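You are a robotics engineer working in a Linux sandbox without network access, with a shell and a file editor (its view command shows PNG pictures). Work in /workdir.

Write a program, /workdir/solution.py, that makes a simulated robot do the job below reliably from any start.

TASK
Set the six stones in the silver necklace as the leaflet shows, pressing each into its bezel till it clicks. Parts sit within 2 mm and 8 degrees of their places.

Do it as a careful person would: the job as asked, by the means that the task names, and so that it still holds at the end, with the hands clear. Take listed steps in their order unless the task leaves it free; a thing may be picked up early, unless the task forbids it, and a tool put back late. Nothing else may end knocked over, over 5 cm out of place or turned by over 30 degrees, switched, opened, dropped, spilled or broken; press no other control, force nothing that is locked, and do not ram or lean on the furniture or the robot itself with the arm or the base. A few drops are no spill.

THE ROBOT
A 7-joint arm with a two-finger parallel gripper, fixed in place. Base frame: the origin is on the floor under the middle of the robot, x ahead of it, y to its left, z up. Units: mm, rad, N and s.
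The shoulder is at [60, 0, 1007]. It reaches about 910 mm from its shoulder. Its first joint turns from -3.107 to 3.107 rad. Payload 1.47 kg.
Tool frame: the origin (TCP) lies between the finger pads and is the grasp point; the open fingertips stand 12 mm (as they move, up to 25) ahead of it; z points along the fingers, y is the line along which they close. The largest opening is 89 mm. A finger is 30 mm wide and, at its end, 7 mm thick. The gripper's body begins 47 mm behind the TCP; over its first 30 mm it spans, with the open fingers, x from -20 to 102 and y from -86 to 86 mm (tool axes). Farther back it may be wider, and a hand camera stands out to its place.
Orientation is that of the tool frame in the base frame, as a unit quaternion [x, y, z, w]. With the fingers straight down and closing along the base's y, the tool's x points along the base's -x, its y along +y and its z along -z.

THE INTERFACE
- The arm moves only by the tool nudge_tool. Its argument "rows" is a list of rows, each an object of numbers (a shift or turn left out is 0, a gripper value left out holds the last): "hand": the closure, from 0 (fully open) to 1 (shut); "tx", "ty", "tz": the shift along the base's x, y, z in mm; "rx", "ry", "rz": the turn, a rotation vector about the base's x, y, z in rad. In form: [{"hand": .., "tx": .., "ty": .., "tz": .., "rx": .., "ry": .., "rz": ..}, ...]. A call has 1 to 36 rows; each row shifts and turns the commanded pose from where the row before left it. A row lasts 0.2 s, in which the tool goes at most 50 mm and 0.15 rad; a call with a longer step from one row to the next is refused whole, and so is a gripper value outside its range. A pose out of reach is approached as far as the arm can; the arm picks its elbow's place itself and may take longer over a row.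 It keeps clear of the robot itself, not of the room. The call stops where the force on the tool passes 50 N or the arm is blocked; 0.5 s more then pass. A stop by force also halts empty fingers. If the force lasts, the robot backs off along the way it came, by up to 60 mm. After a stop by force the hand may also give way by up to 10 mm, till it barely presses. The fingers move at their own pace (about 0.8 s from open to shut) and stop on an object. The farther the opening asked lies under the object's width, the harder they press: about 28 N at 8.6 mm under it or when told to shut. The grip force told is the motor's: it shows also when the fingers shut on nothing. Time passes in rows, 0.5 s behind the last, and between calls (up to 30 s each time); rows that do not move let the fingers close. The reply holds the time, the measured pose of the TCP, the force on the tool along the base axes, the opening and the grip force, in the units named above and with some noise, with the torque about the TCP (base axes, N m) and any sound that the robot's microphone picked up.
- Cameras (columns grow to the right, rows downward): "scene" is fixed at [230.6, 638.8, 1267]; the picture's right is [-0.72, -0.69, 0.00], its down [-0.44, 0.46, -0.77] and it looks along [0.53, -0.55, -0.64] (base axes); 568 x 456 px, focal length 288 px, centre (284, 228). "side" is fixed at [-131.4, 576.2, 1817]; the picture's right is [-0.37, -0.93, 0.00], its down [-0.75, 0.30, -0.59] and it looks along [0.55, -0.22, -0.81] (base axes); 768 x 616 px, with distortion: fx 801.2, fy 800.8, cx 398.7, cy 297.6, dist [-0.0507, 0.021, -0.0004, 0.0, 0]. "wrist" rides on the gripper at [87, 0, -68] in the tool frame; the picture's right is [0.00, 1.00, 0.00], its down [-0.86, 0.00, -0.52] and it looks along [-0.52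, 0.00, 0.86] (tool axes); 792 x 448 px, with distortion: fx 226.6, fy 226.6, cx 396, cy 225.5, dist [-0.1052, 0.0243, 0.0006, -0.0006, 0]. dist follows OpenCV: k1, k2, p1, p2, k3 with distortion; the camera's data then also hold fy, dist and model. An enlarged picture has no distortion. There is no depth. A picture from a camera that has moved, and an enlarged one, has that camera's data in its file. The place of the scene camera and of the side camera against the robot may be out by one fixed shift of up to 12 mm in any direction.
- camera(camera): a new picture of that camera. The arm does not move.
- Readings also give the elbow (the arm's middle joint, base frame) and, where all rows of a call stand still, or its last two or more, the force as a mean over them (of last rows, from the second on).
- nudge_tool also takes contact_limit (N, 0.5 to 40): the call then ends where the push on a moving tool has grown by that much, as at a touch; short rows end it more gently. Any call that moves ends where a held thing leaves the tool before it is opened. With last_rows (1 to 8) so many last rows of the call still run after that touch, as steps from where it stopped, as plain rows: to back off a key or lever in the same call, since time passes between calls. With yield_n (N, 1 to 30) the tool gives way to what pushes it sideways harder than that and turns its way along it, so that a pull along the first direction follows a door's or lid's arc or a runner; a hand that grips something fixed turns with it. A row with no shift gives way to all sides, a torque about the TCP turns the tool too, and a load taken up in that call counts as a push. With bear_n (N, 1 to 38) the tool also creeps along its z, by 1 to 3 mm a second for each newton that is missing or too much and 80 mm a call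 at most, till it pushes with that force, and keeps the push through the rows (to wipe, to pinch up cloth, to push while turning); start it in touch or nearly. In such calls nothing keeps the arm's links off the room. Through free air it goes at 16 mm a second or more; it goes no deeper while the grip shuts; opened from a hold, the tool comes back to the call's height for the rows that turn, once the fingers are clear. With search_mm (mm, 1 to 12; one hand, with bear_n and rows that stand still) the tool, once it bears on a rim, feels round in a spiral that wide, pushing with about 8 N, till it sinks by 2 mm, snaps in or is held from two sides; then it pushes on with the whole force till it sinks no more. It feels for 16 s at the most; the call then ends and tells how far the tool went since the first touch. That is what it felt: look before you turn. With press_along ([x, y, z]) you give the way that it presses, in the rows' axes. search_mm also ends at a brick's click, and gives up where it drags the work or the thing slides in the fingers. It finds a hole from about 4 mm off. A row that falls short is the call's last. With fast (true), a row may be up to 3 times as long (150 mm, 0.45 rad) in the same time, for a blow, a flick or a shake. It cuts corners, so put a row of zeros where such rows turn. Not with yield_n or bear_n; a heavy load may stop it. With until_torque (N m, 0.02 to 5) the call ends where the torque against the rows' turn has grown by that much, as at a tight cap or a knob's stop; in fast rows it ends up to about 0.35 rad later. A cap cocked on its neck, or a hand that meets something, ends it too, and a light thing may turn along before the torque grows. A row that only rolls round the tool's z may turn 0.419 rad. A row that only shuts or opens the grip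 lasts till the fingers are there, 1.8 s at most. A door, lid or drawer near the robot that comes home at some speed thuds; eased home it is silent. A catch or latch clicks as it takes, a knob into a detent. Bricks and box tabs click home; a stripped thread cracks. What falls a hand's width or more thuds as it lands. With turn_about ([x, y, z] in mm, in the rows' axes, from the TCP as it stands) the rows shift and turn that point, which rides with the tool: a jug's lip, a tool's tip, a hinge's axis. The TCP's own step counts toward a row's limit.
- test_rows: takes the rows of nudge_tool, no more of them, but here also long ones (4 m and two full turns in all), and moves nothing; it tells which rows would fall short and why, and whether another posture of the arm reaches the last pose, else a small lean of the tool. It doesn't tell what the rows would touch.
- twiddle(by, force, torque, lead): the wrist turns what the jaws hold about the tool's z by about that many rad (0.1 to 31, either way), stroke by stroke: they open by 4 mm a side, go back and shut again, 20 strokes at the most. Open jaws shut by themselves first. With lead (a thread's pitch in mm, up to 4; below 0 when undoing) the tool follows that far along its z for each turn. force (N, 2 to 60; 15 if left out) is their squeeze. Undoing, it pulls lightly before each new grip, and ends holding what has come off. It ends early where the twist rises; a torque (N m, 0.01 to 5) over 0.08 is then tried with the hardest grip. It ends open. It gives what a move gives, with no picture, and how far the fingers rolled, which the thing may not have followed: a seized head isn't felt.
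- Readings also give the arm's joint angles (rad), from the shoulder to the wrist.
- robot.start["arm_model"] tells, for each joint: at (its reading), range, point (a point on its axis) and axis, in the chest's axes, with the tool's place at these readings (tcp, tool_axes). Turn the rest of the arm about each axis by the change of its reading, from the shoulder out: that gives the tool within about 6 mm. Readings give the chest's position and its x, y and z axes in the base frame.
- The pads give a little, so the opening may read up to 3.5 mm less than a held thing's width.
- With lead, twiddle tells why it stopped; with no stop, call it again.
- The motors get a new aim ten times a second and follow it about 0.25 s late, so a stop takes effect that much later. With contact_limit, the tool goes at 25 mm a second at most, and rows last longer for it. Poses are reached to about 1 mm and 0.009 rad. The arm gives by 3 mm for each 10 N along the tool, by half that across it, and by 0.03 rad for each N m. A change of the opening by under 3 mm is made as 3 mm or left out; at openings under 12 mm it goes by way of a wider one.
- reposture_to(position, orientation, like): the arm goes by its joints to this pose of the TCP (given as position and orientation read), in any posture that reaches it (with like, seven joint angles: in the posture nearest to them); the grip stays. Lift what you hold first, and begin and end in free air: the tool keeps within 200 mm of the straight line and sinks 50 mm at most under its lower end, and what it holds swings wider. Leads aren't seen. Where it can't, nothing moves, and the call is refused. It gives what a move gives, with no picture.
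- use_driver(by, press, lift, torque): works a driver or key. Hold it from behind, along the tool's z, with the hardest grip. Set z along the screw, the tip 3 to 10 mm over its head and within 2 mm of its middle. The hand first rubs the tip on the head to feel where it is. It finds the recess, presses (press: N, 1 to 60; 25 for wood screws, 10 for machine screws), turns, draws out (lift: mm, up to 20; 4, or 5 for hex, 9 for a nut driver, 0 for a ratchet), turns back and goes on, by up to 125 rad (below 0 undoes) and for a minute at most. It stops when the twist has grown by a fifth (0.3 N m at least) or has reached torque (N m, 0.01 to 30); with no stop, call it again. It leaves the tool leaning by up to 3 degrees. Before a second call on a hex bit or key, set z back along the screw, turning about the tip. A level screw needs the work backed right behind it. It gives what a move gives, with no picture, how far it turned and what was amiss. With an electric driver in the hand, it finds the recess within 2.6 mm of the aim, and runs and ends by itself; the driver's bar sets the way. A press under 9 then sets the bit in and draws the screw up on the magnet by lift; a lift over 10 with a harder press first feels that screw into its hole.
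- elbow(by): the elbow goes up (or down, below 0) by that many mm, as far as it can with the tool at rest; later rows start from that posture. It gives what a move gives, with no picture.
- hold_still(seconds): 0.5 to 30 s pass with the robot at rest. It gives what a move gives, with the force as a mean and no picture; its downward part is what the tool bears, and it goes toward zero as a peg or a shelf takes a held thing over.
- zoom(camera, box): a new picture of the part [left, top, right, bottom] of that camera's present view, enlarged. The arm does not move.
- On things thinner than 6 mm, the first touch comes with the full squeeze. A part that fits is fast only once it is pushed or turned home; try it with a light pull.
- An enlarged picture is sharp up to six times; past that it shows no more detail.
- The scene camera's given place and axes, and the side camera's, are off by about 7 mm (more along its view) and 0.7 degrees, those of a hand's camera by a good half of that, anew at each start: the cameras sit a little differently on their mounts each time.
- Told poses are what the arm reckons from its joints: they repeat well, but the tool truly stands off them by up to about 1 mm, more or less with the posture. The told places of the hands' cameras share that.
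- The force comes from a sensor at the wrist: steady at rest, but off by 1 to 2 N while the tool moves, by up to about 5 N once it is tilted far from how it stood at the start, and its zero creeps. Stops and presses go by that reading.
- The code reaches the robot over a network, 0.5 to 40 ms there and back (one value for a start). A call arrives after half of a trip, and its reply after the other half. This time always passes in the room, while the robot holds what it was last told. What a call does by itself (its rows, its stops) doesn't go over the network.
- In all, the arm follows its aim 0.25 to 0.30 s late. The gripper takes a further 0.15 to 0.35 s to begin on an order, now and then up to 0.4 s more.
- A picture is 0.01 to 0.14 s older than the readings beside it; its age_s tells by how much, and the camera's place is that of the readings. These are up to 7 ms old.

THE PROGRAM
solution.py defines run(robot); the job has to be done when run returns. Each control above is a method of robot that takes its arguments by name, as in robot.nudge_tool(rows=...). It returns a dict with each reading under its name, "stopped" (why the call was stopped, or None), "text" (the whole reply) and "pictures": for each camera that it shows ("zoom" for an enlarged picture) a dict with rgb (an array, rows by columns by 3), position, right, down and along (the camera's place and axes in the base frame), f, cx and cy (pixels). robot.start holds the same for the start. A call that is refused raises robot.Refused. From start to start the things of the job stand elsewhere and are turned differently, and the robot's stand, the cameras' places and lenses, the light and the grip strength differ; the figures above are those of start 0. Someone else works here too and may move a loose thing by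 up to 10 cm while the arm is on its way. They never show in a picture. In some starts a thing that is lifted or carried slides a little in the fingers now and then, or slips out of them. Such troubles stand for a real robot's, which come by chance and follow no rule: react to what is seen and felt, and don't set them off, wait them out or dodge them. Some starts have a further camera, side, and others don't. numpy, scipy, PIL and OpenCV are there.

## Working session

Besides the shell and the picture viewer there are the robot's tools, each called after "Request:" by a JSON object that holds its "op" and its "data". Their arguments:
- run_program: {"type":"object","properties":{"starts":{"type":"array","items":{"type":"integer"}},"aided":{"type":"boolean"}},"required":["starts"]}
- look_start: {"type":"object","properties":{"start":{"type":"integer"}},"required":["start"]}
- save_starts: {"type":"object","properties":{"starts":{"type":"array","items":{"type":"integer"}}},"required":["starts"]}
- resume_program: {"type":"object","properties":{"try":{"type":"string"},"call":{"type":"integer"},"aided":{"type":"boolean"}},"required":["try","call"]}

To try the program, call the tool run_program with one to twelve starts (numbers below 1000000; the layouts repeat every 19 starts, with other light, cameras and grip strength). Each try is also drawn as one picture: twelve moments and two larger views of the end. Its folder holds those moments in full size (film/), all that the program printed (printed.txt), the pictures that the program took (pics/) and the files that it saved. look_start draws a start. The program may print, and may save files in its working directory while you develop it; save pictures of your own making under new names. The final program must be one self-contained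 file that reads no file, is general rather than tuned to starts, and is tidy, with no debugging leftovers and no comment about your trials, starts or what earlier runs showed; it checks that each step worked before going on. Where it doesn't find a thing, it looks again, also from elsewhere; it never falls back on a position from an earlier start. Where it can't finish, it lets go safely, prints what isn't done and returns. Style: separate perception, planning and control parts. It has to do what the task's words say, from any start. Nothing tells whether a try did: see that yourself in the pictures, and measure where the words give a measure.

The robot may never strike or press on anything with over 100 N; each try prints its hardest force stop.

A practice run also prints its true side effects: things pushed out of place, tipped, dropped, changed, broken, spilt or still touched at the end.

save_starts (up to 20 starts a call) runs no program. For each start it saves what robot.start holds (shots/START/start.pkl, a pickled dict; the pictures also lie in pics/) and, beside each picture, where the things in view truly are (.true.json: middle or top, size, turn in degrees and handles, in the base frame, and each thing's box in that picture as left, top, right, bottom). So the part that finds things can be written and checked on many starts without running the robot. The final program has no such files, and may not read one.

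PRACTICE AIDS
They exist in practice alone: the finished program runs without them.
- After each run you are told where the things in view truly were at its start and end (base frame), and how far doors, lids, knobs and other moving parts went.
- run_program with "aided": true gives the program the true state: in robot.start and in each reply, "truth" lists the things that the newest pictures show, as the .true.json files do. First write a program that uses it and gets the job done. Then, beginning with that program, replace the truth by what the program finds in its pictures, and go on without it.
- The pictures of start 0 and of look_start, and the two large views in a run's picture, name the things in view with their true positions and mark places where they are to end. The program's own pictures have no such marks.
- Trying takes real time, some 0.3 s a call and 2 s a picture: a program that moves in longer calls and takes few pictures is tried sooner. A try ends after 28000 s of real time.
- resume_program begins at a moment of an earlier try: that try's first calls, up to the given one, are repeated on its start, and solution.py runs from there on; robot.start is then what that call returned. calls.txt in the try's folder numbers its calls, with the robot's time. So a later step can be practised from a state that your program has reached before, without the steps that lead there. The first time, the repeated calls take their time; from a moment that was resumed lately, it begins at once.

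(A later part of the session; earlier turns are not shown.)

Request:
{"op": "run_program", "data": {"starts": [114,116,117,118,119,121,122,126,127,128,131,132], "aided": true}}

```text
start 114: the program ran to its end; ended at 641 s after 422 calls; force stops 0; side effects: none; picture: runs/024_start114/film.png
truly, at the start (base frame, mm): setting block middle [507.0, 462.0, 744.0], turned 68.0 degrees; blue oval stone middle [761.0, 320.0, 736.0], turned 120.0 degrees; red teardrop stone middle [656.0, 217.0, 746.0], turned 137.0 degrees; green square stone middle [668.0, 353.0, 746.0], turned -93.0 degrees; yellow round stone middle [532.0, 217.0, 738.0], turned -49.0 degrees; green square stone middle [618.0, 192.0, 746.0], turned -157.0 degrees; yellow round stone middle [598.0, 231.0, 746.0], turned 100.0 degrees; yellow duster middle [253.0, 482.0, 742.0], its own corners [[292.0, 586.0, 739.0], [320.0, 519.0, 737.0], [243.0, 374.0, 731.0], [136.0, 461.0, 731.0]], 40% lying open; folded teal t-shirt middle [122.0, 754.0, 760.0], turned -44.0 degrees; folded teal t-shirt middle [121.0, 760.0, 740.0], turned -46.0 degrees; pink flannel middle [411.0, 662.0, 749.0], its own corners [[420.0, 644.0, 731.0], [497.0, 620.0, 731.0], [484.0, 668.0, 749.0], [314.0, 650.0, 731.0]], 23% lying open
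truly, at the end (base frame, mm): setting block middle [507.0, 462.0, 744.0], turned 68.0 degrees; blue oval stone middle [521.0, 456.0, 760.0], turned 68.0 degrees; red teardrop stone middle [556.0, 442.0, 760.0], turned 68.0 degrees; green square stone middle [500.0, 425.0, 760.0], turned -112.0 degrees; yellow round stone middle [519.0, 524.0, 760.0], turned -24.0 degrees; green square stone middle [527.0, 493.0, 760.0], turned 158.0 degrees; yellow round stone middle [473.0, 409.0, 760.0], turned 96.0 degrees; pink flannel middle [411.0, 662.0, 749.0], its own corners [[420.0, 644.0, 731.0], [497.0, 620.0, 731.0], [484.0, 668.0, 749.0], [314.0, 650.0, 731.0]], 23% lying open; necklace leaflet middle [789.0, 562.0, 863.0], turned -46.0 degrees; yellow duster middle [253.0, 482.0, 742.0], its own corners [[292.0, 586.0, 739.0], [320.0, 519.0, 737.0], [243.0, 374.0, 731.0], [136.0, 461.0, 731.0]], 40% lying open; stone pad middle [653.0, 268.0, 735.0], turned -47.0 degrees; dusting brush middle [779.0, 226.0, 773.0], turned -45.0 degrees

start 116: the program ran to its end; ended at 778 s after 498 calls; force stops 0; side effects: none; picture: runs/024_start116/film.png
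truly, at the start (base frame, mm): setting block middle [386.0, 402.0, 744.0], turned -159.0 degrees; blue oval stone middle [649.0, 275.0, 741.0], turned 73.0 degrees; red teardrop stone middle [567.0, 181.0, 740.0], turned 170.0 degrees; green square stone middle [524.0, 356.0, 736.0], turned -74.0 degrees; yellow round stone middle [535.0, 270.0, 746.0], turned -71.0 degrees; green square stone middle [447.0, 296.0, 739.0], turned -149.0 degrees; yellow round stone middle [548.0, 145.0, 736.0], turned -52.0 degrees; polish bottle middle [573.0, 91.0, 769.0], turned -45.0 degrees; rouge stick middle [623.0, 141.0, 762.0], turned -45.0 degrees; care kit tray middle [719.0, 43.0, 744.0], turned -45.0 degrees; dusting brush middle [672.0, 190.0, 773.0], turned -45.0 degrees; stone pad middle [544.0, 255.0, 735.0], turned -42.0 degrees
truly, at the end (base frame, mm): setting block middle [386.0, 402.0, 744.0], turned -159.0 degrees; blue oval stone middle [380.0, 417.0, 760.0], turned 22.0 degrees; red teardrop stone middle [367.0, 452.0, 760.0], turned -158.0 degrees; green square stone middle [349.0, 396.0, 760.0], turned -69.0 degrees; yellow round stone middle [333.0, 369.0, 760.0], turned -64.0 degrees; green square stone middle [418.0, 422.0, 760.0], turned -159.0 degrees; yellow round stone middle [448.0, 414.0, 760.0], turned -49.0 degrees; necklace leaflet middle [673.0, 527.0, 863.0], turned -42.0 degrees; stone pad middle [544.0, 255.0, 735.0], turned -42.0 degrees; pink flannel middle [305.0, 626.0, 749.0], its own corners [[314.0, 608.0, 731.0], [391.0, 585.0, 731.0], [378.0, 632.0, 749.0], [208.0, 614.0, 731.0]], 23% lying open; dusting brush middle [672.0, 190.0, 773.0], turned -45.0 degrees; yellow duster middle [147.0, 447.0, 742.0], its own corners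 [[186.0, 551.0, 739.0], [214.0, 484.0, 737.0], [137.0, 338.0, 731.0], [30.0, 425.0, 731.0]], 40% lying open; rouge stick middle [623.0, 141.0, 762.0], turned -45.0 degrees; polish bottle middle [573.0, 91.0, 769.0], turned -45.0 degrees

start 117: the program ran to its end; ended at 819 s after 551 calls; force stops 0; side effects: none; picture: runs/024_start117/film.png
truly, at the start (base frame, mm): setting block middle [43.0, 514.0, 744.0], turned -82.0 degrees; blue oval stone middle [197.0, 626.0, 736.0], turned -168.0 degrees; red teardrop stone middle [187.0, 487.0, 746.0], turned 150.0 degrees; green square stone middle [281.0, 406.0, 736.0], turned -41.0 degrees; yellow round stone middle [196.0, 549.0, 746.0], turned -63.0 degrees; green square stone middle [257.0, 399.0, 736.0], turned -21.0 degrees; yellow round stone middle [271.0, 480.0, 746.0], turned 5.0 degrees; yellow duster middle [-212.0, 370.0, 742.0], its own corners [[-258.0, 471.0, 739.0], [-191.0, 443.0, 737.0], [-143.0, 286.0, 731.0], [-279.0, 272.0, 731.0]], 40% lying open; stone pad middle [233.0, 513.0, 735.0], turned 1.0 degrees; pink flannel middle [-227.0, 609.0, 749.0], its own corners [[-208.0, 602.0, 731.0], [-137.0, 640.0, 731.0], [-180.0, 664.0, 749.0], [-287.0, 532.0, 731.0]], 23% lying open; polish bottle middle [341.0, 420.0, 769.0], turned 0.0 degrees; rouge stick middle [341.0, 490.0, 762.0], turned 0.0 degrees; necklace leaflet middle [47.0, 810.0, 863.0], turned -5.0 degrees; dusting brush middle [341.0, 560.0, 773.0], turned 0.0 degrees
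truly, at the end (base frame, mm): setting block middle [43.0, 514.0, 744.0], turned -82.0 degrees; blue oval stone middle [27.0, 512.0, 760.0], turned -82.0 degrees; red teardrop stone middle [-10.0, 507.0, 760.0], turned -82.0 degrees; green square stone middle [40.0, 477.0, 760.0], turned -173.0 degrees; yellow round stone middle [46.0, 577.0, 760.0], turned -60.0 degrees; green square stone middle [31.0, 550.0, 760.0], turned -82.0 degrees; yellow round stone middle [62.0, 455.0, 760.0], turned 20.0 degrees; stone pad middle [233.0, 513.0, 735.0], turned 1.0 degrees; polish bottle middle [341.0, 420.0, 769.0], turned 0.0 degrees; rouge stick middle [341.0, 490.0, 762.0], turned 0.0 degrees; dusting brush middle [341.0, 560.0, 773.0], turned 0.0 degrees; yellow duster middle [-212.0, 370.0, 742.0], its own corners [[-258.0, 471.0, 739.0], [-191.0, 443.0, 737.0], [-143.0, 286.0, 731.0], [-279.0, 272.0, 731.0]], 40% lying open; necklace leaflet middle [47.0, 810.0, 863.0], turned -5.0 degrees; pink flannel middle [-227.0, 609.0, 749.0], its own corners [[-208.0, 602.0, 731.0], [-137.0, 640.0, 731.0], [-180.0, 664.0, 749.0], [-287.0, 532.0, 731.0]], 23% lying open

start 118: the program ran to its end; ended at 823 s after 519 calls; force stops 0; side effects: none; picture: runs/024_start118/film.png
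truly, at the start (base frame, mm): setting block middle [479.0, 16.0, 744.0], turned -108.0 degrees; blue oval stone middle [601.0, -274.0, 741.0], turned -148.0 degrees; red teardrop stone middle [513.0, -278.0, 740.0], turned 114.0 degrees; green square stone middle [511.0, -178.0, 746.0], turned -136.0 degrees; yellow round stone middle [435.0, -166.0, 746.0], turned 53.0 degrees; green square stone middle [527.0, -230.0, 746.0], turned -1.0 degrees; yellow round stone middle [412.0, -246.0, 736.0], turned 171.0 degrees; polish bottle middle [420.0, -341.0, 769.0], turned -90.0 degrees; rouge stick middle [490.0, -341.0, 762.0], turned -90.0 degrees; care kit tray middle [489.0, -478.0, 744.0], turned -90.0 degrees; dusting brush middle [560.0, -341.0, 773.0], turned -90.0 degrees
truly, at the end (base frame, mm): setting block middle [479.0, 16.0, 744.0], turned -108.0 degrees; blue oval stone middle [464.0, 21.0, 760.0], turned -107.0 degrees; red teardrop stone middle [428.0, 32.0, 760.0], turned -107.0 degrees; green square stone middle [483.0, 53.0, 760.0], turned -18.0 degrees; yellow round stone middle [509.0, 71.0, 760.0], turned 72.0 degrees; green square stone middle [460.0, -17.0, 760.0], turned 72.0 degrees; yellow round stone middle [470.0, -46.0, 760.0], turned -147.0 degrees; stone pad middle [510.0, -213.0, 735.0], turned -90.0 degrees; necklace leaflet middle [802.0, -80.0, 863.0], turned -95.0 degrees; rouge stick middle [490.0, -341.0, 762.0], turned -90.0 degrees; polish bottle middle [420.0, -341.0, 769.0], turned -90.0 degrees; yellow duster middle [370.0, 212.0, 742.0], its own corners [[471.0, 258.0, 739.0], [443.0, 191.0, 737.0], [286.0, 143.0, 731.0], [272.0, 279.0, 731.0]], 40% lying open; dusting brush middle [560.0, -341.0, 773.0], turned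 -90.0 degrees; pink flannel middle [609.0, 227.0, 749.0], its own corners [[602.0, 208.0, 731.0], [640.0, 137.0, 731.0], [664.0, 180.0, 749.0], [532.0, 287.0, 731.0]], 23% lying open

start 119: the program ran to its end; ended at 712 s after 448 calls; force stops 0; side effects: none; picture: runs/024_start119/film.png
truly, at the start (base frame, mm): setting block middle [58.0, 549.0, 744.0], turned -75.0 degrees; blue oval stone middle [236.0, 412.0, 736.0], turned -161.0 degrees; red teardrop stone middle [257.0, 476.0, 746.0], turned 81.0 degrees; green square stone middle [226.0, 563.0, 746.0], turned -92.0 degrees; yellow round stone middle [373.0, 482.0, 736.0], turned 55.0 degrees; green square stone middle [191.0, 499.0, 736.0], turned -1.0 degrees; yellow round stone middle [301.0, 396.0, 738.0], turned 174.0 degrees; yellow duster middle [-162.0, 370.0, 742.0], its own corners [[-208.0, 471.0, 739.0], [-140.0, 443.0, 737.0], [-92.0, 286.0, 731.0], [-229.0, 272.0, 731.0]], 40% lying open; pink flannel middle [-177.0, 609.0, 749.0], its own corners [[-158.0, 602.0, 731.0], [-87.0, 640.0, 731.0], [-130.0, 664.0, 749.0], [-237.0, 532.0, 731.0]], 23% lying open
truly, at the end (base frame, mm): setting block middle [58.0, 549.0, 744.0], turned -75.0 degrees; blue oval stone middle [43.0, 545.0, 760.0], turned 105.0 degrees; red teardrop stone middle [7.0, 535.0, 760.0], turned -74.0 degrees; green square stone middle [60.0, 511.0, 760.0], turned -76.0 degrees; yellow round stone middle [54.0, 612.0, 760.0], turned 49.0 degrees; green square stone middle [42.0, 582.0, 760.0], turned 15.0 degrees; yellow round stone middle [85.0, 492.0, 760.0], turned -105.0 degrees; stone pad middle [274.0, 525.0, 735.0], turned -6.0 degrees; necklace leaflet middle [118.0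, 796.0, 863.0], turned -4.0 degrees; yellow duster middle [-162.0, 370.0, 742.0], its own corners [[-208.0, 471.0, 739.0], [-140.0, 443.0, 737.0], [-92.0, 286.0, 731.0], [-229.0, 272.0, 731.0]], 40% lying open; pink flannel middle [-177.0, 609.0, 749.0], its own corners [[-158.0, 602.0, 731.0], [-87.0, 640.0, 731.0], [-130.0, 664.0, 749.0], [-237.0, 532.0, 731.0]], 23% lying open; dusting brush middle [391.0, 560.0, 773.0], turned 0.0 degrees; rouge stick middle [393.0, 488.0, 762.0], turned 4.0 degrees; polish bottle middle [391.0, 420.0, 769.0], turned 0.0 degrees

start 121: the program ran to its end; ended at 726 s after 444 calls; force stops 1, the hardest at 50 N; side effects: none; picture: runs/024_start121/film.png
truly, at the start (base frame, mm): setting block middle [489.0, 104.0, 744.0], turned -100.0 degrees; blue oval stone middle [505.0, -75.0, 746.0], turned 3.0 degrees; red teardrop stone middle [437.0, -54.0, 741.0], turned -122.0 degrees; green square stone middle [574.0, -138.0, 746.0], turned -136.0 degrees; yellow round stone middle [447.0, -212.0, 738.0], turned 111.0 degrees; green square stone middle [499.0, -206.0, 736.0], turned -61.0 degrees; yellow round stone middle [595.0, -181.0, 736.0], turned 26.0 degrees; polish bottle middle [420.0, -241.0, 769.0], turned -90.0 degrees; rouge stick middle [490.0, -241.0, 762.0], turned -90.0 degrees; care kit tray middle [489.0, -378.0, 744.0], turned -90.0 degrees; dusting brush middle [560.0, -241.0, 773.0], turned -90.0 degrees; stone pad middle [503.0, -125.0, 735.0], turned -94.0 degrees
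truly, at the end (base frame, mm): setting block middle [489.0, 105.0, 744.0], turned -100.0 degrees; blue oval stone middle [474.0, 107.0, 760.0], turned 80.0 degrees; red teardrop stone middle [437.0, 113.0, 760.0], turned -100.0 degrees; green square stone middle [488.0, 142.0, 760.0], turned -99.0 degrees; yellow round stone middle [490.0, 42.0, 760.0], turned 73.0 degrees; green square stone middle [476.0, 69.0, 760.0], turned -99.0 degrees; yellow round stone middle [511.0, 164.0, 760.0], turned 23.0 degrees; stone pad middle [503.0, -125.0, 735.0], turned -94.0 degrees; necklace leaflet middle [792.0, 51.0, 863.0], turned -86.0 degrees; dusting brush middle [560.0, -241.0, 773.0], turned -90.0 degrees; rouge stick middle [490.0, -241.0, 762.0], turned -90.0 degrees; polish bottle middle [420.0, -241.0, 769.0], turned -90.0 degrees; yellow duster middle [370.0, 312.0, 742.0], its own corners [[471.0, 358.0, 739.0], [443.0, 291.0, 737.0], [286.0, 243.0, 731.0], [272.0, 379.0, 731.0]], 40% lying open; pink flannel middle [609.0, 327.0, 749.0], its own corners [[602.0, 308.0, 731.0], [640.0, 237.0, 731.0], [664.0, 280.0, 749.0], [532.0, 387.0, 731.0]], 23% lying open

start 122: the program ran to its end; ended at 801 s after 496 calls; force stops 0; side effects: none; picture: runs/024_start122/film.png
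truly, at the start (base frame, mm): setting block middle [388.0, -109.0, 744.0], turned -78.0 degrees; blue oval stone middle [547.0, -358.0, 742.0], turned 119.0 degrees; red teardrop stone middle [418.0, -301.0, 746.0], turned 165.0 degrees; green square stone middle [433.0, -384.0, 740.0], turned 45.0 degrees; yellow round stone middle [456.0, -345.0, 746.0], turned -86.0 degrees; green square stone middle [395.0, -404.0, 736.0], turned 62.0 degrees; yellow round stone middle [496.0, -360.0, 746.0], turned 7.0 degrees; stone pad middle [452.0, -317.0, 735.0], turned -86.0 degrees; polish bottle middle [370.0, -441.0, 769.0], turned -90.0 degrees; rouge stick middle [440.0, -441.0, 762.0], turned -90.0 degrees; dusting brush middle [510.0, -441.0, 773.0], turned -90.0 degrees; care kit tray middle [439.0, -578.0, 744.0], turned -90.0 degrees; necklace leaflet middle [760.0, -161.0, 863.0], turned -91.0 degrees
truly, at the end (base frame, mm): setting block middle [388.0, -109.0, 744.0], turned -78.0 degrees; blue oval stone middle [372.0, -112.0, 760.0], turned 103.0 degrees; red teardrop stone middle [336.0, -120.0, 760.0], turned -77.0 degrees; green square stone middle [372.0, -74.0, 760.0], turned 12.0 degrees; yellow round stone middle [385.0, -46.0, 760.0], turned -68.0 degrees; green square stone middle [388.0, -146.0, 760.0], turned -77.0 degrees; yellow round stone middle [412.0, -167.0, 760.0], turned -18.0 degrees; stone pad middle [452.0, -317.0, 735.0], turned -86.0 degrees; rouge stick middle [440.0, -441.0, 762.0], turned -90.0 degrees; polish bottle middle [370.0, -441.0, 769.0], turned -90.0 degrees; dusting brush middle [510.0, -441.0, 773.0], turned -90.0 degrees; necklace leaflet middle [760.0, -161.0, 863.0], turned -91.0 degrees; yellow duster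 middle [320.0, 112.0, 742.0], its own corners [[421.0, 158.0, 739.0], [393.0, 91.0, 737.0], [236.0, 43.0, 731.0], [222.0, 179.0, 731.0]], 40% lying open; pink flannel middle [559.0, 127.0, 749.0], its own corners [[552.0, 108.0, 731.0], [590.0, 37.0, 731.0], [614.0, 80.0, 749.0], [482.0, 187.0, 731.0]], 23% lying open

start 126: the program ran to its end; ended at 745 s after 485 calls; force stops 0; side effects: none; picture: runs/024_start126/film.png
truly, at the start (base frame, mm): setting block middle [359.0, 457.0, 744.0], turned -63.0 degrees; blue oval stone middle [574.0, 280.0, 742.0], turned -124.0 degrees; red teardrop stone middle [444.0, 351.0, 736.0], turned 148.0 degrees; green square stone middle [551.0, 414.0, 736.0], turned 6.0 degrees; yellow round stone middle [409.0, 246.0, 736.0], turned -2.0 degrees; green square stone middle [441.0, 293.0, 746.0], turned -17.0 degrees; yellow round stone middle [501.0, 338.0, 746.0], turned -99.0 degrees; yellow duster middle [111.0, 482.0, 742.0], its own corners [[151.0, 586.0, 739.0], [179.0, 519.0, 737.0], [101.0, 374.0, 731.0], [-5.0, 461.0, 731.0]], 40% lying open; pink flannel middle [270.0, 662.0, 749.0], its own corners [[279.0, 644.0, 731.0], [355.0, 620.0, 731.0], [342.0, 668.0, 749.0], [173.0, 650.0, 731.0]], 23% lying open
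truly, at the end (base frame, mm): setting block middle [359.0, 457.0, 744.0], turned -63.0 degrees; blue oval stone middle [344.0, 450.0, 760.0], turned -62.0 degrees; red teardrop stone middle [311.0, 433.0, 760.0], turned -64.0 degrees; green square stone middle [369.0, 421.0, 760.0], turned 117.0 degrees; yellow round stone middle [397.0, 407.0, 760.0], turned 6.0 degrees; green square stone middle [336.0, 486.0, 760.0], turned -63.0 degrees; yellow round stone middle [341.0, 517.0, 760.0], turned -98.0 degrees; stone pad middle [508.0, 299.0, 735.0], turned -42.0 degrees; necklace leaflet middle [651.0, 574.0, 863.0], turned -43.0 degrees; dusting brush middle [640.0, 227.0, 773.0], turned -45.0 degrees; pink flannel middle [270.0, 662.0, 749.0], its own corners [[279.0, 644.0, 731.0], [355.0, 620.0, 731.0], [342.0, 668.0, 749.0], [173.0, 650.0, 731.0]], 23% lying open; rouge stick middle [588.0, 176.0, 762.0], turned -45.0 degrees; polish bottle middle [538.0, 127.0, 769.0], turned -45.0 degrees; yellow duster middle [111.0, 482.0, 742.0], its own corners [[151.0, 586.0, 739.0], [179.0, 519.0, 737.0], [101.0, 374.0, 731.0], [-5.0, 461.0, 731.0]], 40% lying open

start 127: the program did not end by itself; ended at 555 s after 367 calls; force stops 1, the hardest at 50 N; side effects: none; picture: runs/024_start127/film.png
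truly, at the start (base frame, mm): setting block middle [537.0, 403.0, 744.0], turned -75.0 degrees; blue oval stone middle [666.0, 220.0, 746.0], turned 52.0 degrees; red teardrop stone middle [540.0, 182.0, 736.0], turned 43.0 degrees; green square stone middle [653.0, 109.0, 736.0], turned -148.0 degrees; yellow round stone middle [622.0, 257.0, 746.0], turned -51.0 degrees; green square stone middle [707.0, 315.0, 736.0], turned -42.0 degrees; yellow round stone middle [593.0, 212.0, 746.0], turned 118.0 degrees; stone pad middle [651.0, 212.0, 735.0], turned -44.0 degrees; yellow duster middle [253.0, 411.0, 742.0], its own corners [[292.0, 515.0, 739.0], [320.0, 448.0, 737.0], [243.0, 303.0, 731.0], [136.0, 390.0, 731.0]], 40% lying open; polish bottle middle [680.0, 56.0, 769.0], turned -45.0 degrees; rouge stick middle [729.0, 105.0, 762.0], turned -45.0 degrees; pink flannel middle [411.0, 591.0, 749.0], its own corners [[420.0, 573.0, 731.0], [497.0, 550.0, 731.0], [484.0, 597.0, 749.0], [314.0, 579.0, 731.0]], 23% lying open; dusting brush middle [779.0, 155.0, 773.0], turned -45.0 degrees; necklace leaflet middle [765.0, 535.0, 863.0], turned -48.0 degrees
truly, at the end (base frame, mm): setting block middle [537.0, 403.0, 744.0], turned -75.0 degrees; blue oval stone middle [521.0, 399.0, 760.0], turned 105.0 degrees; red teardrop stone middle [486.0, 390.0, 760.0], turned -76.0 degrees; green square stone middle [539.0, 366.0, 760.0], turned -166.0 degrees; yellow round stone middle [622.0, 257.0, 746.0], turned -51.0 degrees; green square stone middle [520.0, 437.0, 760.0], turned 14.0 degrees; yellow round stone middle [593.0, 212.0, 746.0], turned 118.0 degrees; stone pad middle [651.0, 212.0, 735.0], turned -44.0 degrees; rouge stick middle [729.0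, 105.0, 762.0], turned -45.0 degrees; polish bottle middle [680.0, 56.0, 769.0], turned -45.0 degrees; dusting brush middle [779.0, 155.0, 773.0], turned -45.0 degrees; care kit tray middle [825.0, 8.0, 744.0], turned -45.0 degrees; necklace leaflet middle [765.0, 535.0, 863.0], turned -48.0 degrees; yellow duster middle [253.0, 411.0, 742.0], its own corners [[292.0, 515.0, 739.0], [320.0, 448.0, 737.0], [243.0, 303.0, 731.0], [136.0, 390.0, 731.0]], 40% lying open
 readings are from after the stop); the commanded pose is now
[ 266  494s] feel_for_hole at (520.9,436.9,783.1 spin 16 pitch 0) w 18.1 the force on the tool passed its 
[ 271  502s] lower short -0.15 off [ 0.28 -0.14] STOP 
[ 272  504s]     ~ nudge_tool heard snap stop 
[ 272  504s] bear_down 20 z 790.3 F [-7.3, -6.2, 19.8] 
[ 274  507s] lower short -1.45 off [-0.12 -0.04] STOP 
[ 275  508s] press inner left HOME=True {} ========= 
[ 293  531s] fit_block n4 d=[ 0.29 -0.51  0.  ] dyaw 0.03 share 0.18 
[ 293  534s] update n4 r200 pad [653. 213.] g(655,107)0.71 y(595,211)0.69 y(625,257)0.67 
[ 293  535s] fit_stone n4 green square [655.09 109.33 735.95] tilt 0 yaw 31.9 misfit 0.08 lead 9 | truth d=[ 2.09  0.33 -0.05] tilt 0 yaw -148.0 
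[ 293  536s] setting_moves 0 costs [] 
[ 293  536s] choose NONE 
[ 293  538s] turning_moves 10 costs [0.2  0.26 0.27 0.31 0.32] 
[ 294  541s] choose cost 0.20/0.0 grip (654.0,111.1,759.1 spin -69 pitch 12) w 22.0/34.0 held [-2.81  0.   23.07] -> (517.1,148.9,759.1 spin -93 pitch 12) tilt 0 fall -1.5 
[ 299  547s] lower short -0.30 off [0.6  0.13]  
[ 301  550s] grasp want 22.0 got 21.9 force 27.7 j [0.801, 0.824, -0.66, 1.712, 0.401, 0.714, 1.037] 
[ 304  556s] lower short -0.30 off [0.44 0.15] STOP 
[ 310  563s] untwist reposture_to j3 -0.126 z 848 None 
[ 327  590s] update n4 r200 pad [653. 214.] g(520,145)0.72 y(594,209)0.68 y(620,255)0.68 
[ 327  591s] fit_stone n4 green square [518.57 148.25 735.95] tilt 0 yaw 15.2 misfit 0.07 lead 9 | truth d=[ 1.57  1.25 -0.05] tilt 0 yaw -165.0 
[ 327  591s] setting_moves 4 costs [0.01 0.06 0.06 0.14] 
[ 328  594s] choose cost 0.01/0.0 grip (518.6,148.2,759.1 spin 132 pitch 0) w 17.9/29.9 held [-0.    0.   23.11] -> (540.7,366.6,783.7 spin 112 pitch 0) tilt 0 fall -4.0 
[ 333  600s] lower short 0.14 off [-0.17  0.35]  
[ 335  602s] grasp want 17.9 got 18.1 force 25.2 j [-0.009, 0.417, 0.314, 2.189, -0.229, 0.572, -2.143] 
[ 338  609s] fit_block n1 d=[-0.25  0.24  0.  ] dyaw -0.08 share 0.80 
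[ 338  609s] hover_over inner right (540.1,367.0,783.8 spin 112 pitch 0) w 18.1 
[ 339  612s] lower short 3.00 off [0.83 0.73] STOP 
[ 340  627s] feel_for_hole at (539.7,366.8,783.7 spin 112 pitch 0) w 18.1 it sank and bears again, or is h 
[ 345  636s] lower short -0.35 off [1.25 0.49] STOP 
[ 346  639s]     ~ nudge_tool heard snap stop 
[ 346  639s] bear_down 20 z 790.3 F [-7.0, -5.4, 19.0] 
[ 348  642s] lower short -1.35 off [0.65 0.29] STOP 
[ 349  644s] press inner right HOME=True {} =========

start 128: the program ran to its end; ended at 720 s after 479 calls; force stops 0; side effects: none; picture: runs/024_start128/film.png
truly, at the start (base frame, mm): setting block middle [438.0, 464.0, 744.0], turned -16.0 degrees; blue oval stone middle [678.0, 315.0, 742.0], turned 170.0 degrees; red teardrop stone middle [589.0, 383.0, 746.0], turned 126.0 degrees; green square stone middle [656.0, 254.0, 736.0], turned 172.0 degrees; yellow round stone middle [591.0, 190.0, 738.0], turned -134.0 degrees; green square stone middle [566.0, 243.0, 746.0], turned -39.0 degrees; yellow round stone middle [497.0, 295.0, 736.0], turned 77.0 degrees; polish bottle middle [644.0, 162.0, 769.0], turned -45.0 degrees; rouge stick middle [694.0, 211.0, 762.0], turned -45.0 degrees; stone pad middle [601.0, 313.0, 735.0], turned -33.0 degrees
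truly, at the end (base frame, mm): setting block middle [438.0, 464.0, 744.0], turned -16.0 degrees; blue oval stone middle [434.0, 449.0, 760.0], turned 164.0 degrees; red teardrop stone middle [424.0, 413.0, 760.0], turned -16.0 degrees; green square stone middle [471.0, 447.0, 760.0], turned 75.0 degrees; yellow round stone middle [501.0, 459.0, 760.0], turned -137.0 degrees; green square stone middle [401.0, 467.0, 760.0], turned -16.0 degrees; yellow round stone middle [381.0, 492.0, 760.0], turned 72.0 degrees; necklace leaflet middle [707.0, 567.0, 863.0], turned -53.0 degrees; stone pad middle [601.0, 313.0, 735.0], turned -33.0 degrees; pink flannel middle [376.0, 697.0, 749.0], its own corners [[385.0, 679.0, 731.0], [461.0, 656.0, 731.0], [449.0, 703.0, 749.0], [279.0, 685.0, 731.0]], 23% lying open; dusting brush middle [743.0, 261.0, 773.0], turned -45.0 degrees; yellow duster middle [218.0, 517.0, 742.0], its own corners [[257.0, 621.0, 739.0], [285.0, 554.0, 737.0], [208.0, 409.0, 731.0], [101.0, 496.0, 731.0]], 40% lying open; rouge stick middle [694.0, 211.0, 762.0], turned -45.0 degrees; polish bottle middle [644.0, 162.0, 769.0], turned -45.0 degrees

start 131: the program ran to its end; ended at 756 s after 468 calls; force stops 0; side effects: none; picture: runs/024_start131/film.png
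truly, at the start (base frame, mm): setting block middle [357.0, 376.0, 744.0], turned -27.0 degrees; blue oval stone middle [578.0, 179.0, 742.0], turned -56.0 degrees; red teardrop stone middle [455.0, 242.0, 742.0], turned -124.0 degrees; green square stone middle [562.0, 303.0, 746.0], turned -76.0 degrees; yellow round stone middle [531.0, 159.0, 746.0], turned 76.0 degrees; green square stone middle [520.0, 256.0, 746.0], turned -73.0 degrees; yellow round stone middle [631.0, 205.0, 737.0], turned -129.0 degrees; polish bottle middle [573.0, 91.0, 769.0], turned -45.0 degrees; stone pad middle [543.0, 232.0, 735.0], turned -50.0 degrees; rouge stick middle [623.0, 141.0, 762.0], turned -45.0 degrees; dusting brush middle [672.0, 190.0, 773.0], turned -45.0 degrees
truly, at the end (base frame, mm): setting block middle [357.0, 376.0, 744.0], turned -27.0 degrees; blue oval stone middle [350.0, 362.0, 760.0], turned -26.0 degrees; red teardrop stone middle [333.0, 329.0, 760.0], turned -26.0 degrees; green square stone middle [320.0, 386.0, 760.0], turned -116.0 degrees; yellow round stone middle [306.0, 414.0, 760.0], turned 107.0 degrees; green square stone middle [386.0, 353.0, 760.0], turned 155.0 degrees; yellow round stone middle [417.0, 359.0, 760.0], turned 43.0 degrees; stone pad middle [544.0, 232.0, 735.0], turned -50.0 degrees; necklace leaflet middle [598.0, 589.0, 863.0], turned -39.0 degrees; dusting brush middle [672.0, 190.0, 773.0], turned -45.0 degrees; rouge stick middle [623.0, 141.0, 762.0], turned -45.0 degrees; pink flannel middle [305.0, 626.0, 749.0], its own corners [[314.0, 608.0, 731.0], [391.0, 585.0, 731.0], [378.0, 632.0, 749.0], [208.0, 614.0, 731.0]], 23% lying open; yellow duster middle [147.0, 447.0, 742.0], its own corners [[186.0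, 551.0, 739.0], [214.0, 484.0, 737.0], [137.0, 338.0, 731.0], [30.0, 425.0, 731.0]], 40% lying open; polish bottle middle [573.0, 91.0, 769.0], turned -45.0 degrees

start 132: the program ran to its end; ended at 733 s after 463 calls; force stops 0; side effects: none; picture: runs/024_start132/film.png
truly, at the start (base frame, mm): setting block middle [380.0, 539.0, 744.0], turned 26.0 degrees; blue oval stone middle [400.0, 341.0, 746.0], turned -7.0 degrees; red teardrop stone middle [482.0, 250.0, 736.0], turned 145.0 degrees; green square stone middle [568.0, 345.0, 736.0], turned 57.0 degrees; yellow round stone middle [431.0, 308.0, 746.0], turned -167.0 degrees; green square stone middle [534.0, 294.0, 736.0], turned -6.0 degrees; yellow round stone middle [433.0, 369.0, 746.0], turned -132.0 degrees; stone pad middle [469.0, 362.0, 735.0], turned -46.0 degrees; polish bottle middle [538.0, 197.0, 769.0], turned -45.0 degrees; rouge stick middle [588.0, 247.0, 762.0], turned -45.0 degrees; dusting brush middle [637.0, 296.0, 773.0], turned -45.0 degrees; yellow duster middle [111.0, 553.0, 742.0], its own corners [[151.0, 657.0, 739.0], [179.0, 590.0, 737.0], [101.0, 444.0, 731.0], [-5.0, 531.0, 731.0]], 40% lying open
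truly, at the end (base frame, mm): setting block middle [380.0, 539.0, 744.0], turned 26.0 degrees; blue oval stone middle [387.0, 524.0, 760.0], turned 26.0 degrees; red teardrop stone middle [403.0, 491.0, 760.0], turned 26.0 degrees; green square stone middle [350.0, 516.0, 760.0], turned 25.0 degrees; yellow round stone middle [319.0, 522.0, 760.0], turned -146.0 degrees; green square stone middle [416.0, 548.0, 760.0], turned -64.0 degrees; yellow round stone middle [430.0, 576.0, 760.0], turned -127.0 degrees; necklace leaflet middle [674.0, 614.0, 863.0], turned -48.0 degrees; pink flannel middle [270.0, 732.0, 749.0], its own corners [[279.0, 714.0, 731.0], [355.0, 691.0, 731.0], [342.0, 738.0, 749.0], [173.0, 720.0, 731.0]], 23% lying open; stone pad middle [469.0, 362.0, 735.0], turned -46.0 degrees; yellow duster middle [111.0, 553.0, 742.0], its own corners [[151.0, 657.0, 739.0], [179.0, 590.0, 737.0], [101.0, 444.0, 731.0], [-5.0, 531.0, 731.0]], 40% lying open; dusting brush middle [637.0, 296.0, 773.0], turned -45.0 degrees; rouge stick middle [588.0, 247.0, 762.0], turned -45.0 degrees
```

```bash
cd /workdir; ls runs/024_start127; tail -c 600 runs/024_start127/printed.txt | tr -s ' '; tail -4 runs/024_start127/calls.txt | cut -c1-200; ls -lt --time-style=full-iso runs/024_start127/pics | head -3;  ls -l --time-style=full-iso runs/024_start127/ | head; free -m; grep -h 'END' runs/024_*/printed.txt; python3 rstat.py 024
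```

```text
calls.txt
film
film.png
pics
printed.txt
solution.py
-0.229, 0.572, -2.143] 
[ 338 609s] fit_block n1 d=[-0.25 0.24 0. ] dyaw -0.08 share 0.80 
[ 338 609s] hover_over inner right (540.1,367.0,783.8 spin 112 pitch 0) w 18.1 
[ 339 612s] lower short 3.00 off [0.83 0.73] STOP 
[ 340 627s] feel_for_hole at (539.7,366.8,783.7 spin 112 pitch 0) w 18.1 it sank and bears again, or is h 
[ 345 636s] lower short -0.35 off [1.25 0.49] STOP 
[ 346 639s] ~ nudge_tool heard snap stop 
[ 346 639s] bear_down 20 z 790.3 F [-7.0, -5.4, 19.0] 
[ 348 642s] lower short -1.35 off [0.65 0.29] STOP 
[ 349 644s] press inner right HOME=True {} ========= 
364 550.1 s test_rows
365 555.1 s nudge_tool
366 555.1 s camera
367 555.1 s zoom
total 43272
-rw-r--r-- 1 agent agent    196 1970-01-01 00:00:00.000000000 +0000 000_scene.json
-rw-r--r-- 1 agent agent 365907 1970-01-01 00:00:00.000000000 +0000 000_scene.png
total 1372
-rw-r--r-- 1 agent agent    7714 1970-01-01 00:00:00.000000000 +0000 calls.txt
drwxr-xr-x 2 agent agent    4096 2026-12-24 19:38:31.395618710 +0000 film
-rw-r--r-- 1 agent agent 1262458 1970-01-01 00:00:00.000000000 +0000 film.png
drwxr-xr-x 2 agent agent   12288 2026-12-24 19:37:25.150489532 +0000 pics
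-rw-r--r-- 1 agent agent    9199 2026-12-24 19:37:01.511622747 +0000 printed.txt
-rw-r--r-- 1 agent agent  101488 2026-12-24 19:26:16.629691312 +0000 solution.py
               total        used        free      shared  buff/cache   available
Mem:            3984         345        3482          13         384        3639
Swap:              0           0           0
[ 422  802s] END pics 111 cpu 87 sim 641.0
[ 498  939s] END pics 129 cpu 105 sim 778.4
[ 551  986s] END pics 147 cpu 117 sim 819.3
[ 519  997s] END pics 138 cpu 114 sim 823.0
[ 448  872s] END pics 120 cpu 95 sim 711.5
[ 444  898s] END pics 119 cpu 99 sim 726.3
[ 496  991s] END pics 131 cpu 109 sim 800.7
[ 485  920s] END pics 132 cpu 105 sim 745.4
[ 479  906s] END pics 129 cpu 105 sim 720.3
[ 468  933s] END pics 120 cpu 99 sim 755.5
[ 463  889s] END pics 119 cpu 94 sim 732.6
  press 132 [ 435  [3.1, 0.0, 0.0] 0  outer right HOME=False {} ===
  fit 132 [ 453   n4 yello ('20', '0.13', '1') 0
before -0.5 -0.14 0.2 after -1.6 -1.3 0.0 diff 0.0 {'27': 5, '20': 65, '34': 1} {'all': 74, 'search': 44} {'snap': 70}
1 114: red teardrop: the stone is no longer where it was
1 117: blue oval: the stone is no longer where it was
2 119: blue oval: the fingers met something on the way down
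1 119: yellow round: the stone is no longer where it was
1 128: green square: the stone is no longer where it was
turns as planned 54 of 55 (of them flips 13 )
   117[  69 blu 179 c2.18/0.0 p-21,62 t97 fall -1.7 -> 180
```

```bash
cd /workdir && ls && wc -l src/*.py && cat mk.sh && cat dev.py | head -80 && free -m && nproc
```

```text
chk.py
col.py
dev.py
e1.py
e10.py
e11.py
e12.py
e13.py
e14.py
e15.py
e16.py
e17.py
e18.py
e19.py
e2.py
e3.py
e4.py
e5.py
e6.py
e7.py
e8.py
e9.py
ed.py
exp1.py
exp2.py
exp3.py
exp4.py
fitmat.py
fitneck.py
fitplate.py
fits.pkl
geo.py
gstat.py
gv.py
lg.sh
mk.sh
mont.py
off.py
p15.npy
pics
rstat.py
runs
shots
solution.py
src
src_v1
src_v2
src_v3
sstat.py
start0
t1.py
t10.py
t11.py
t12.py
t13.py
t14.py
t15.py
t16.py
t17.py
t18.py
t19.py
t2.py
t20.py
t21.py
t22.py
t3.py
t4.py
t5.py
t6.py
t7.py
t8.py
t9.py
t_b.py
t_cal.py
t_cal2.py
t_fits.py
t_map.py
t_mask.py
t_shape.py
t_stone.py
tab.py
turnstat.py
v
xbase.py
  309 src/a_models.py
  237 src/b_percept.py
  158 src/c_stones.py
   92 src/d_survey.py
   66 src/e_bench.py
  516 src/f_plan.py
  124 src/g_control.py
  466 src/h_job.py
 1968 total
#!/bin/bash
cd /workdir; cat src/*.py dev.py $1 > solution.py; python3 -m pyflakes solution.py 2>/dev/null | head; python3 -c "import ast;ast.parse(open('solution.py').read())"; wc -l solution.py


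# ---------------- development wrapper (not part of the final program) ----------------
import pickle, time, traceback, functools
np.set_printoptions(precision=2, suppress=True, linewidth=200)
DEV = dict(n=0, truth={}, log=[], t0=time.time(), c0=time.process_time(), pics=0, arm=None)
def say(*a): print(f"[{DEV['n']:4d} {time.time()-DEV['t0']:4.0f}s]", *a)
class Tap:
    def __init__(s, r):
        s.r = r; s.Refused = r.Refused; s.start = r.start; s.keep('start', {}, r.start)
    def keep(s, name, kw, rep):
        DEV['log'].append((name, kw, {k: ({c: {a: b for a, b in p.items() if a != 'rgb'} for c, p in v.items()} if k == 'pictures' else v) for k, v in rep.items()}))
        if rep.get('truth') and rep.get('pictures'): DEV['truth'] = rep['truth']; DEV.setdefault('truths', []).append(rep['truth'])
        if rep.get('heard') or rep.get('stopped') and 'changed by as much' not in rep['stopped'] and 'it sank and bears' not in rep['stopped']: say('    ~', name, 'heard', rep.get('heard'), 'stop', (rep.get('stopped') or '')[:130])
    def __getattr__(s, name):
        def f(**kw):
            rep = getattr(s.r, name)(**kw); DEV['n'] += 1; DEV['pics'] += name in ('camera', 'zoom'); s.keep(name, kw, rep); return rep
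        return f
def truth_near(name, p):
    for T in DEV.get('truths', [])[::-1][:4]:
        c = [t for t in T if t['name'].startswith(name)]
        if c:
            t = min(c, key=lambda t: np.linalg.norm(np.array(t['centre']) - p))
            if np.linalg.norm(np.array(t['centre']) - p) < 30: return f"| truth d={p - t['centre']} tilt {t['tilt']} yaw {t['yaw']}"
    return ''
def fs(s): return f"({s[0]:.1f},{s[1]:.1f},{s[2]:.1f} spin {DEV['arm'].reach.spin(s)/DEG:.0f} pitch {s[4]/DEG:.0f})"
def hook(owner, name, show):
    old = owner[name] if isinstance(owner, dict) else getattr(owner, name)
    @functools.wraps(old)
    def new(*a, **k):
        c = time.process_time(); r = old(*a, **k)
        try: m = show(r, *a, **k)
        except Exception as e: m = 'LOGERR ' + repr(e)
        if m is not None: say(name, m, f'<{time.process_time()-c:.1f}>' if time.process_time()-c > 4 else '')
        return r
    if isinstance(owner, dict): owner[name] = new
    else: setattr(owner, name, new)
G = globals()
hook(G, 'calibrate', lambda r, *a, **k: f"{r[0].p} yaw {heading(r[0].R[:,0])/DEG:.2f} mount {r[1][:3]} {r[1][3:]/DEG} share {r[2]:.2f}")
hook(G, 'fit_block', lambda r, v, b, *a: f"n{len(v)} d={r[0].p-b.p} dyaw {wrap(heading(r[0].R[:,0])-heading(b.R[:,0]))/DEG:.2f} share {r[1]:.2f}" if len(v) == 1 or r[1] < 0.35 else None)
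hook(G, 'fit_stone', lambda r, v, *a: f"n{len(v)} none" if r is None else f"n{len(v)} {r.cut.name} {r.pose.p} tilt {r.tilt/DEG:.0f} yaw {heading(r.pose.R[:,0])/DEG:.1f} misfit {r.misfit:.2f} lead {1 if r.doubtful else 9} " + truth_near(r.cut.name, r.pose.p))
hook(G, 'stone_is_there', lambda r, *a: None if r else 'NO')
hook(Bench, 'update', lambda r, s, v, a, rad: f"n{len(v)} r{rad} pad {None if s.pad is None else s.pad.p[:2].round(0)} " + ' '.join(f"{x.cut.name[0]}({x.place[0]:.0f},{x.place[1]:.0f}){x.score:.2f}" for x in s.sightings))
def show_move(m, s, moves):
    if m is None: return 'NONE'
    t = angle_between(tool_axes(m.release) @ m.grip.held.pose.R[:, 2], UP) / DEG
    return f"cost {m.cost:.2f}/{m.crowding:.1f} grip {fs(m.grip.stance)} w {m.grip.width:.1f}/{m.grip.opening:.1f} held {m.grip.held.pose.p} -> {fs(m.release)} tilt {t:.0f} fall {(m.grip.held.points @ tool_axes(m.release)[2]).min() + fingers_below(m.release[4], m.grip.width):.1f}"
hook(Job, 'choose', show_move)
hook(Planner, 'turning_moves', lambda r, *a: f"{len(r)} costs {np.array([m.cost for m in r[:5]])}")
hook(Planner, 'setting_moves', lambda r, *a: f"{len(r)} costs {np.array([m.cost for m in r[:5]])}")
hook(Planner, 'route', lambda r, s, a, b, *k: f"NONE {fs(a)} -> {fs(b)}" if r is None else None)
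hook(Planner, 'views_all_round', lambda r, s, t, h, sl, n, *a: f"only {len(r)}" if len(r) < n else None)
hook(Arm, 'can_follow', lambda r, s, p: None if r else f"NO {fs(p[0])} -> {fs(p[-1])} j {s.reading['joint angles']} " + DEV['log'][-1][2]['text'][:260].replace('\n', ' '))
hook(Arm, 'lower', lambda r, s, z, *a: f"short {r:.2f} off {s.stance[:2]-z[:2]} {'STOP' if s.reading['stopped'] else ''}")
hook(Arm, 'grasp', lambda r, s, w: f"want {w:.1f} got {s.opening} force {s.reading['grip_force']} j {s.reading['joint angles']}")
hook(Arm, 'feel_for_hole', lambda r, s: f"at {fs(s.stance)} w {s.opening} " + str(s.reading['stopped'])[18:50])
hook(Arm, 'bear_down', lambda r, s, f: f"{f} z {s.pose.p[2]:.1f} F {s.reading['wrist_force']}")
hook(Job, 'hover_over', lambda r, s, g, b: f"{b.name} {None if r is None else fs(r)} w {s.arm.opening}")
hook(Job, 'press', lambda r, s, b, **k: f"{b.name} HOME={b in s.bench.filled} {k} =========")
hook(Job, 'push', lambda r, s, st, c: f"{r} crowding {c:.2f} now {fs(s.arm.stance)}")
hook(Arm, 'slide', lambda r, s, sh: f"{sh[:2]} at {fs(s.stance)} F {s.reading['wrist_force']}")
hook(Arm, 'untwist', lambda r, s: f"{DEV['log'][-1][0]} j3 {s.reading['joint angles'][2]} z {s.pose.p[2]:.0f} {s.reading['stopped']}")
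hook(Arm, 'tug', lambda r, s: f"{r} F {s.reading['wrist_force']}")
_recover = Job.recover
def _rec(s):
    e = __import__('sys').exc_info()[1]
    if not isinstance(e, Setback): traceback.print_exc(file=__import__('sys').stdout)
    return _recover(s)
Job.recover = _rec
_Arm_init = Arm.__init__
def _init(s, r): _Arm_init(s, r); DEV['arm'] = s
Arm.__init__ = _init
_run = run
def run(robot):
    try: _run(Tap(robot))
    except Exception: traceback.print_exc(file=__import__('sys').stdout)
    say('END pics', DEV['pics'], 'cpu', round(time.process_time() - DEV['c0']), 'sim', DEV['arm'].reading['time_s'])
    pickle.dump(DEV['log'], open('calls.pkl', 'wb'))
    print(' ' * 2500)
               total        used        free      shared  buff/cache   available
Mem:            3984         361        3359          13         498        3623
Swap:              0           0           0
2
```

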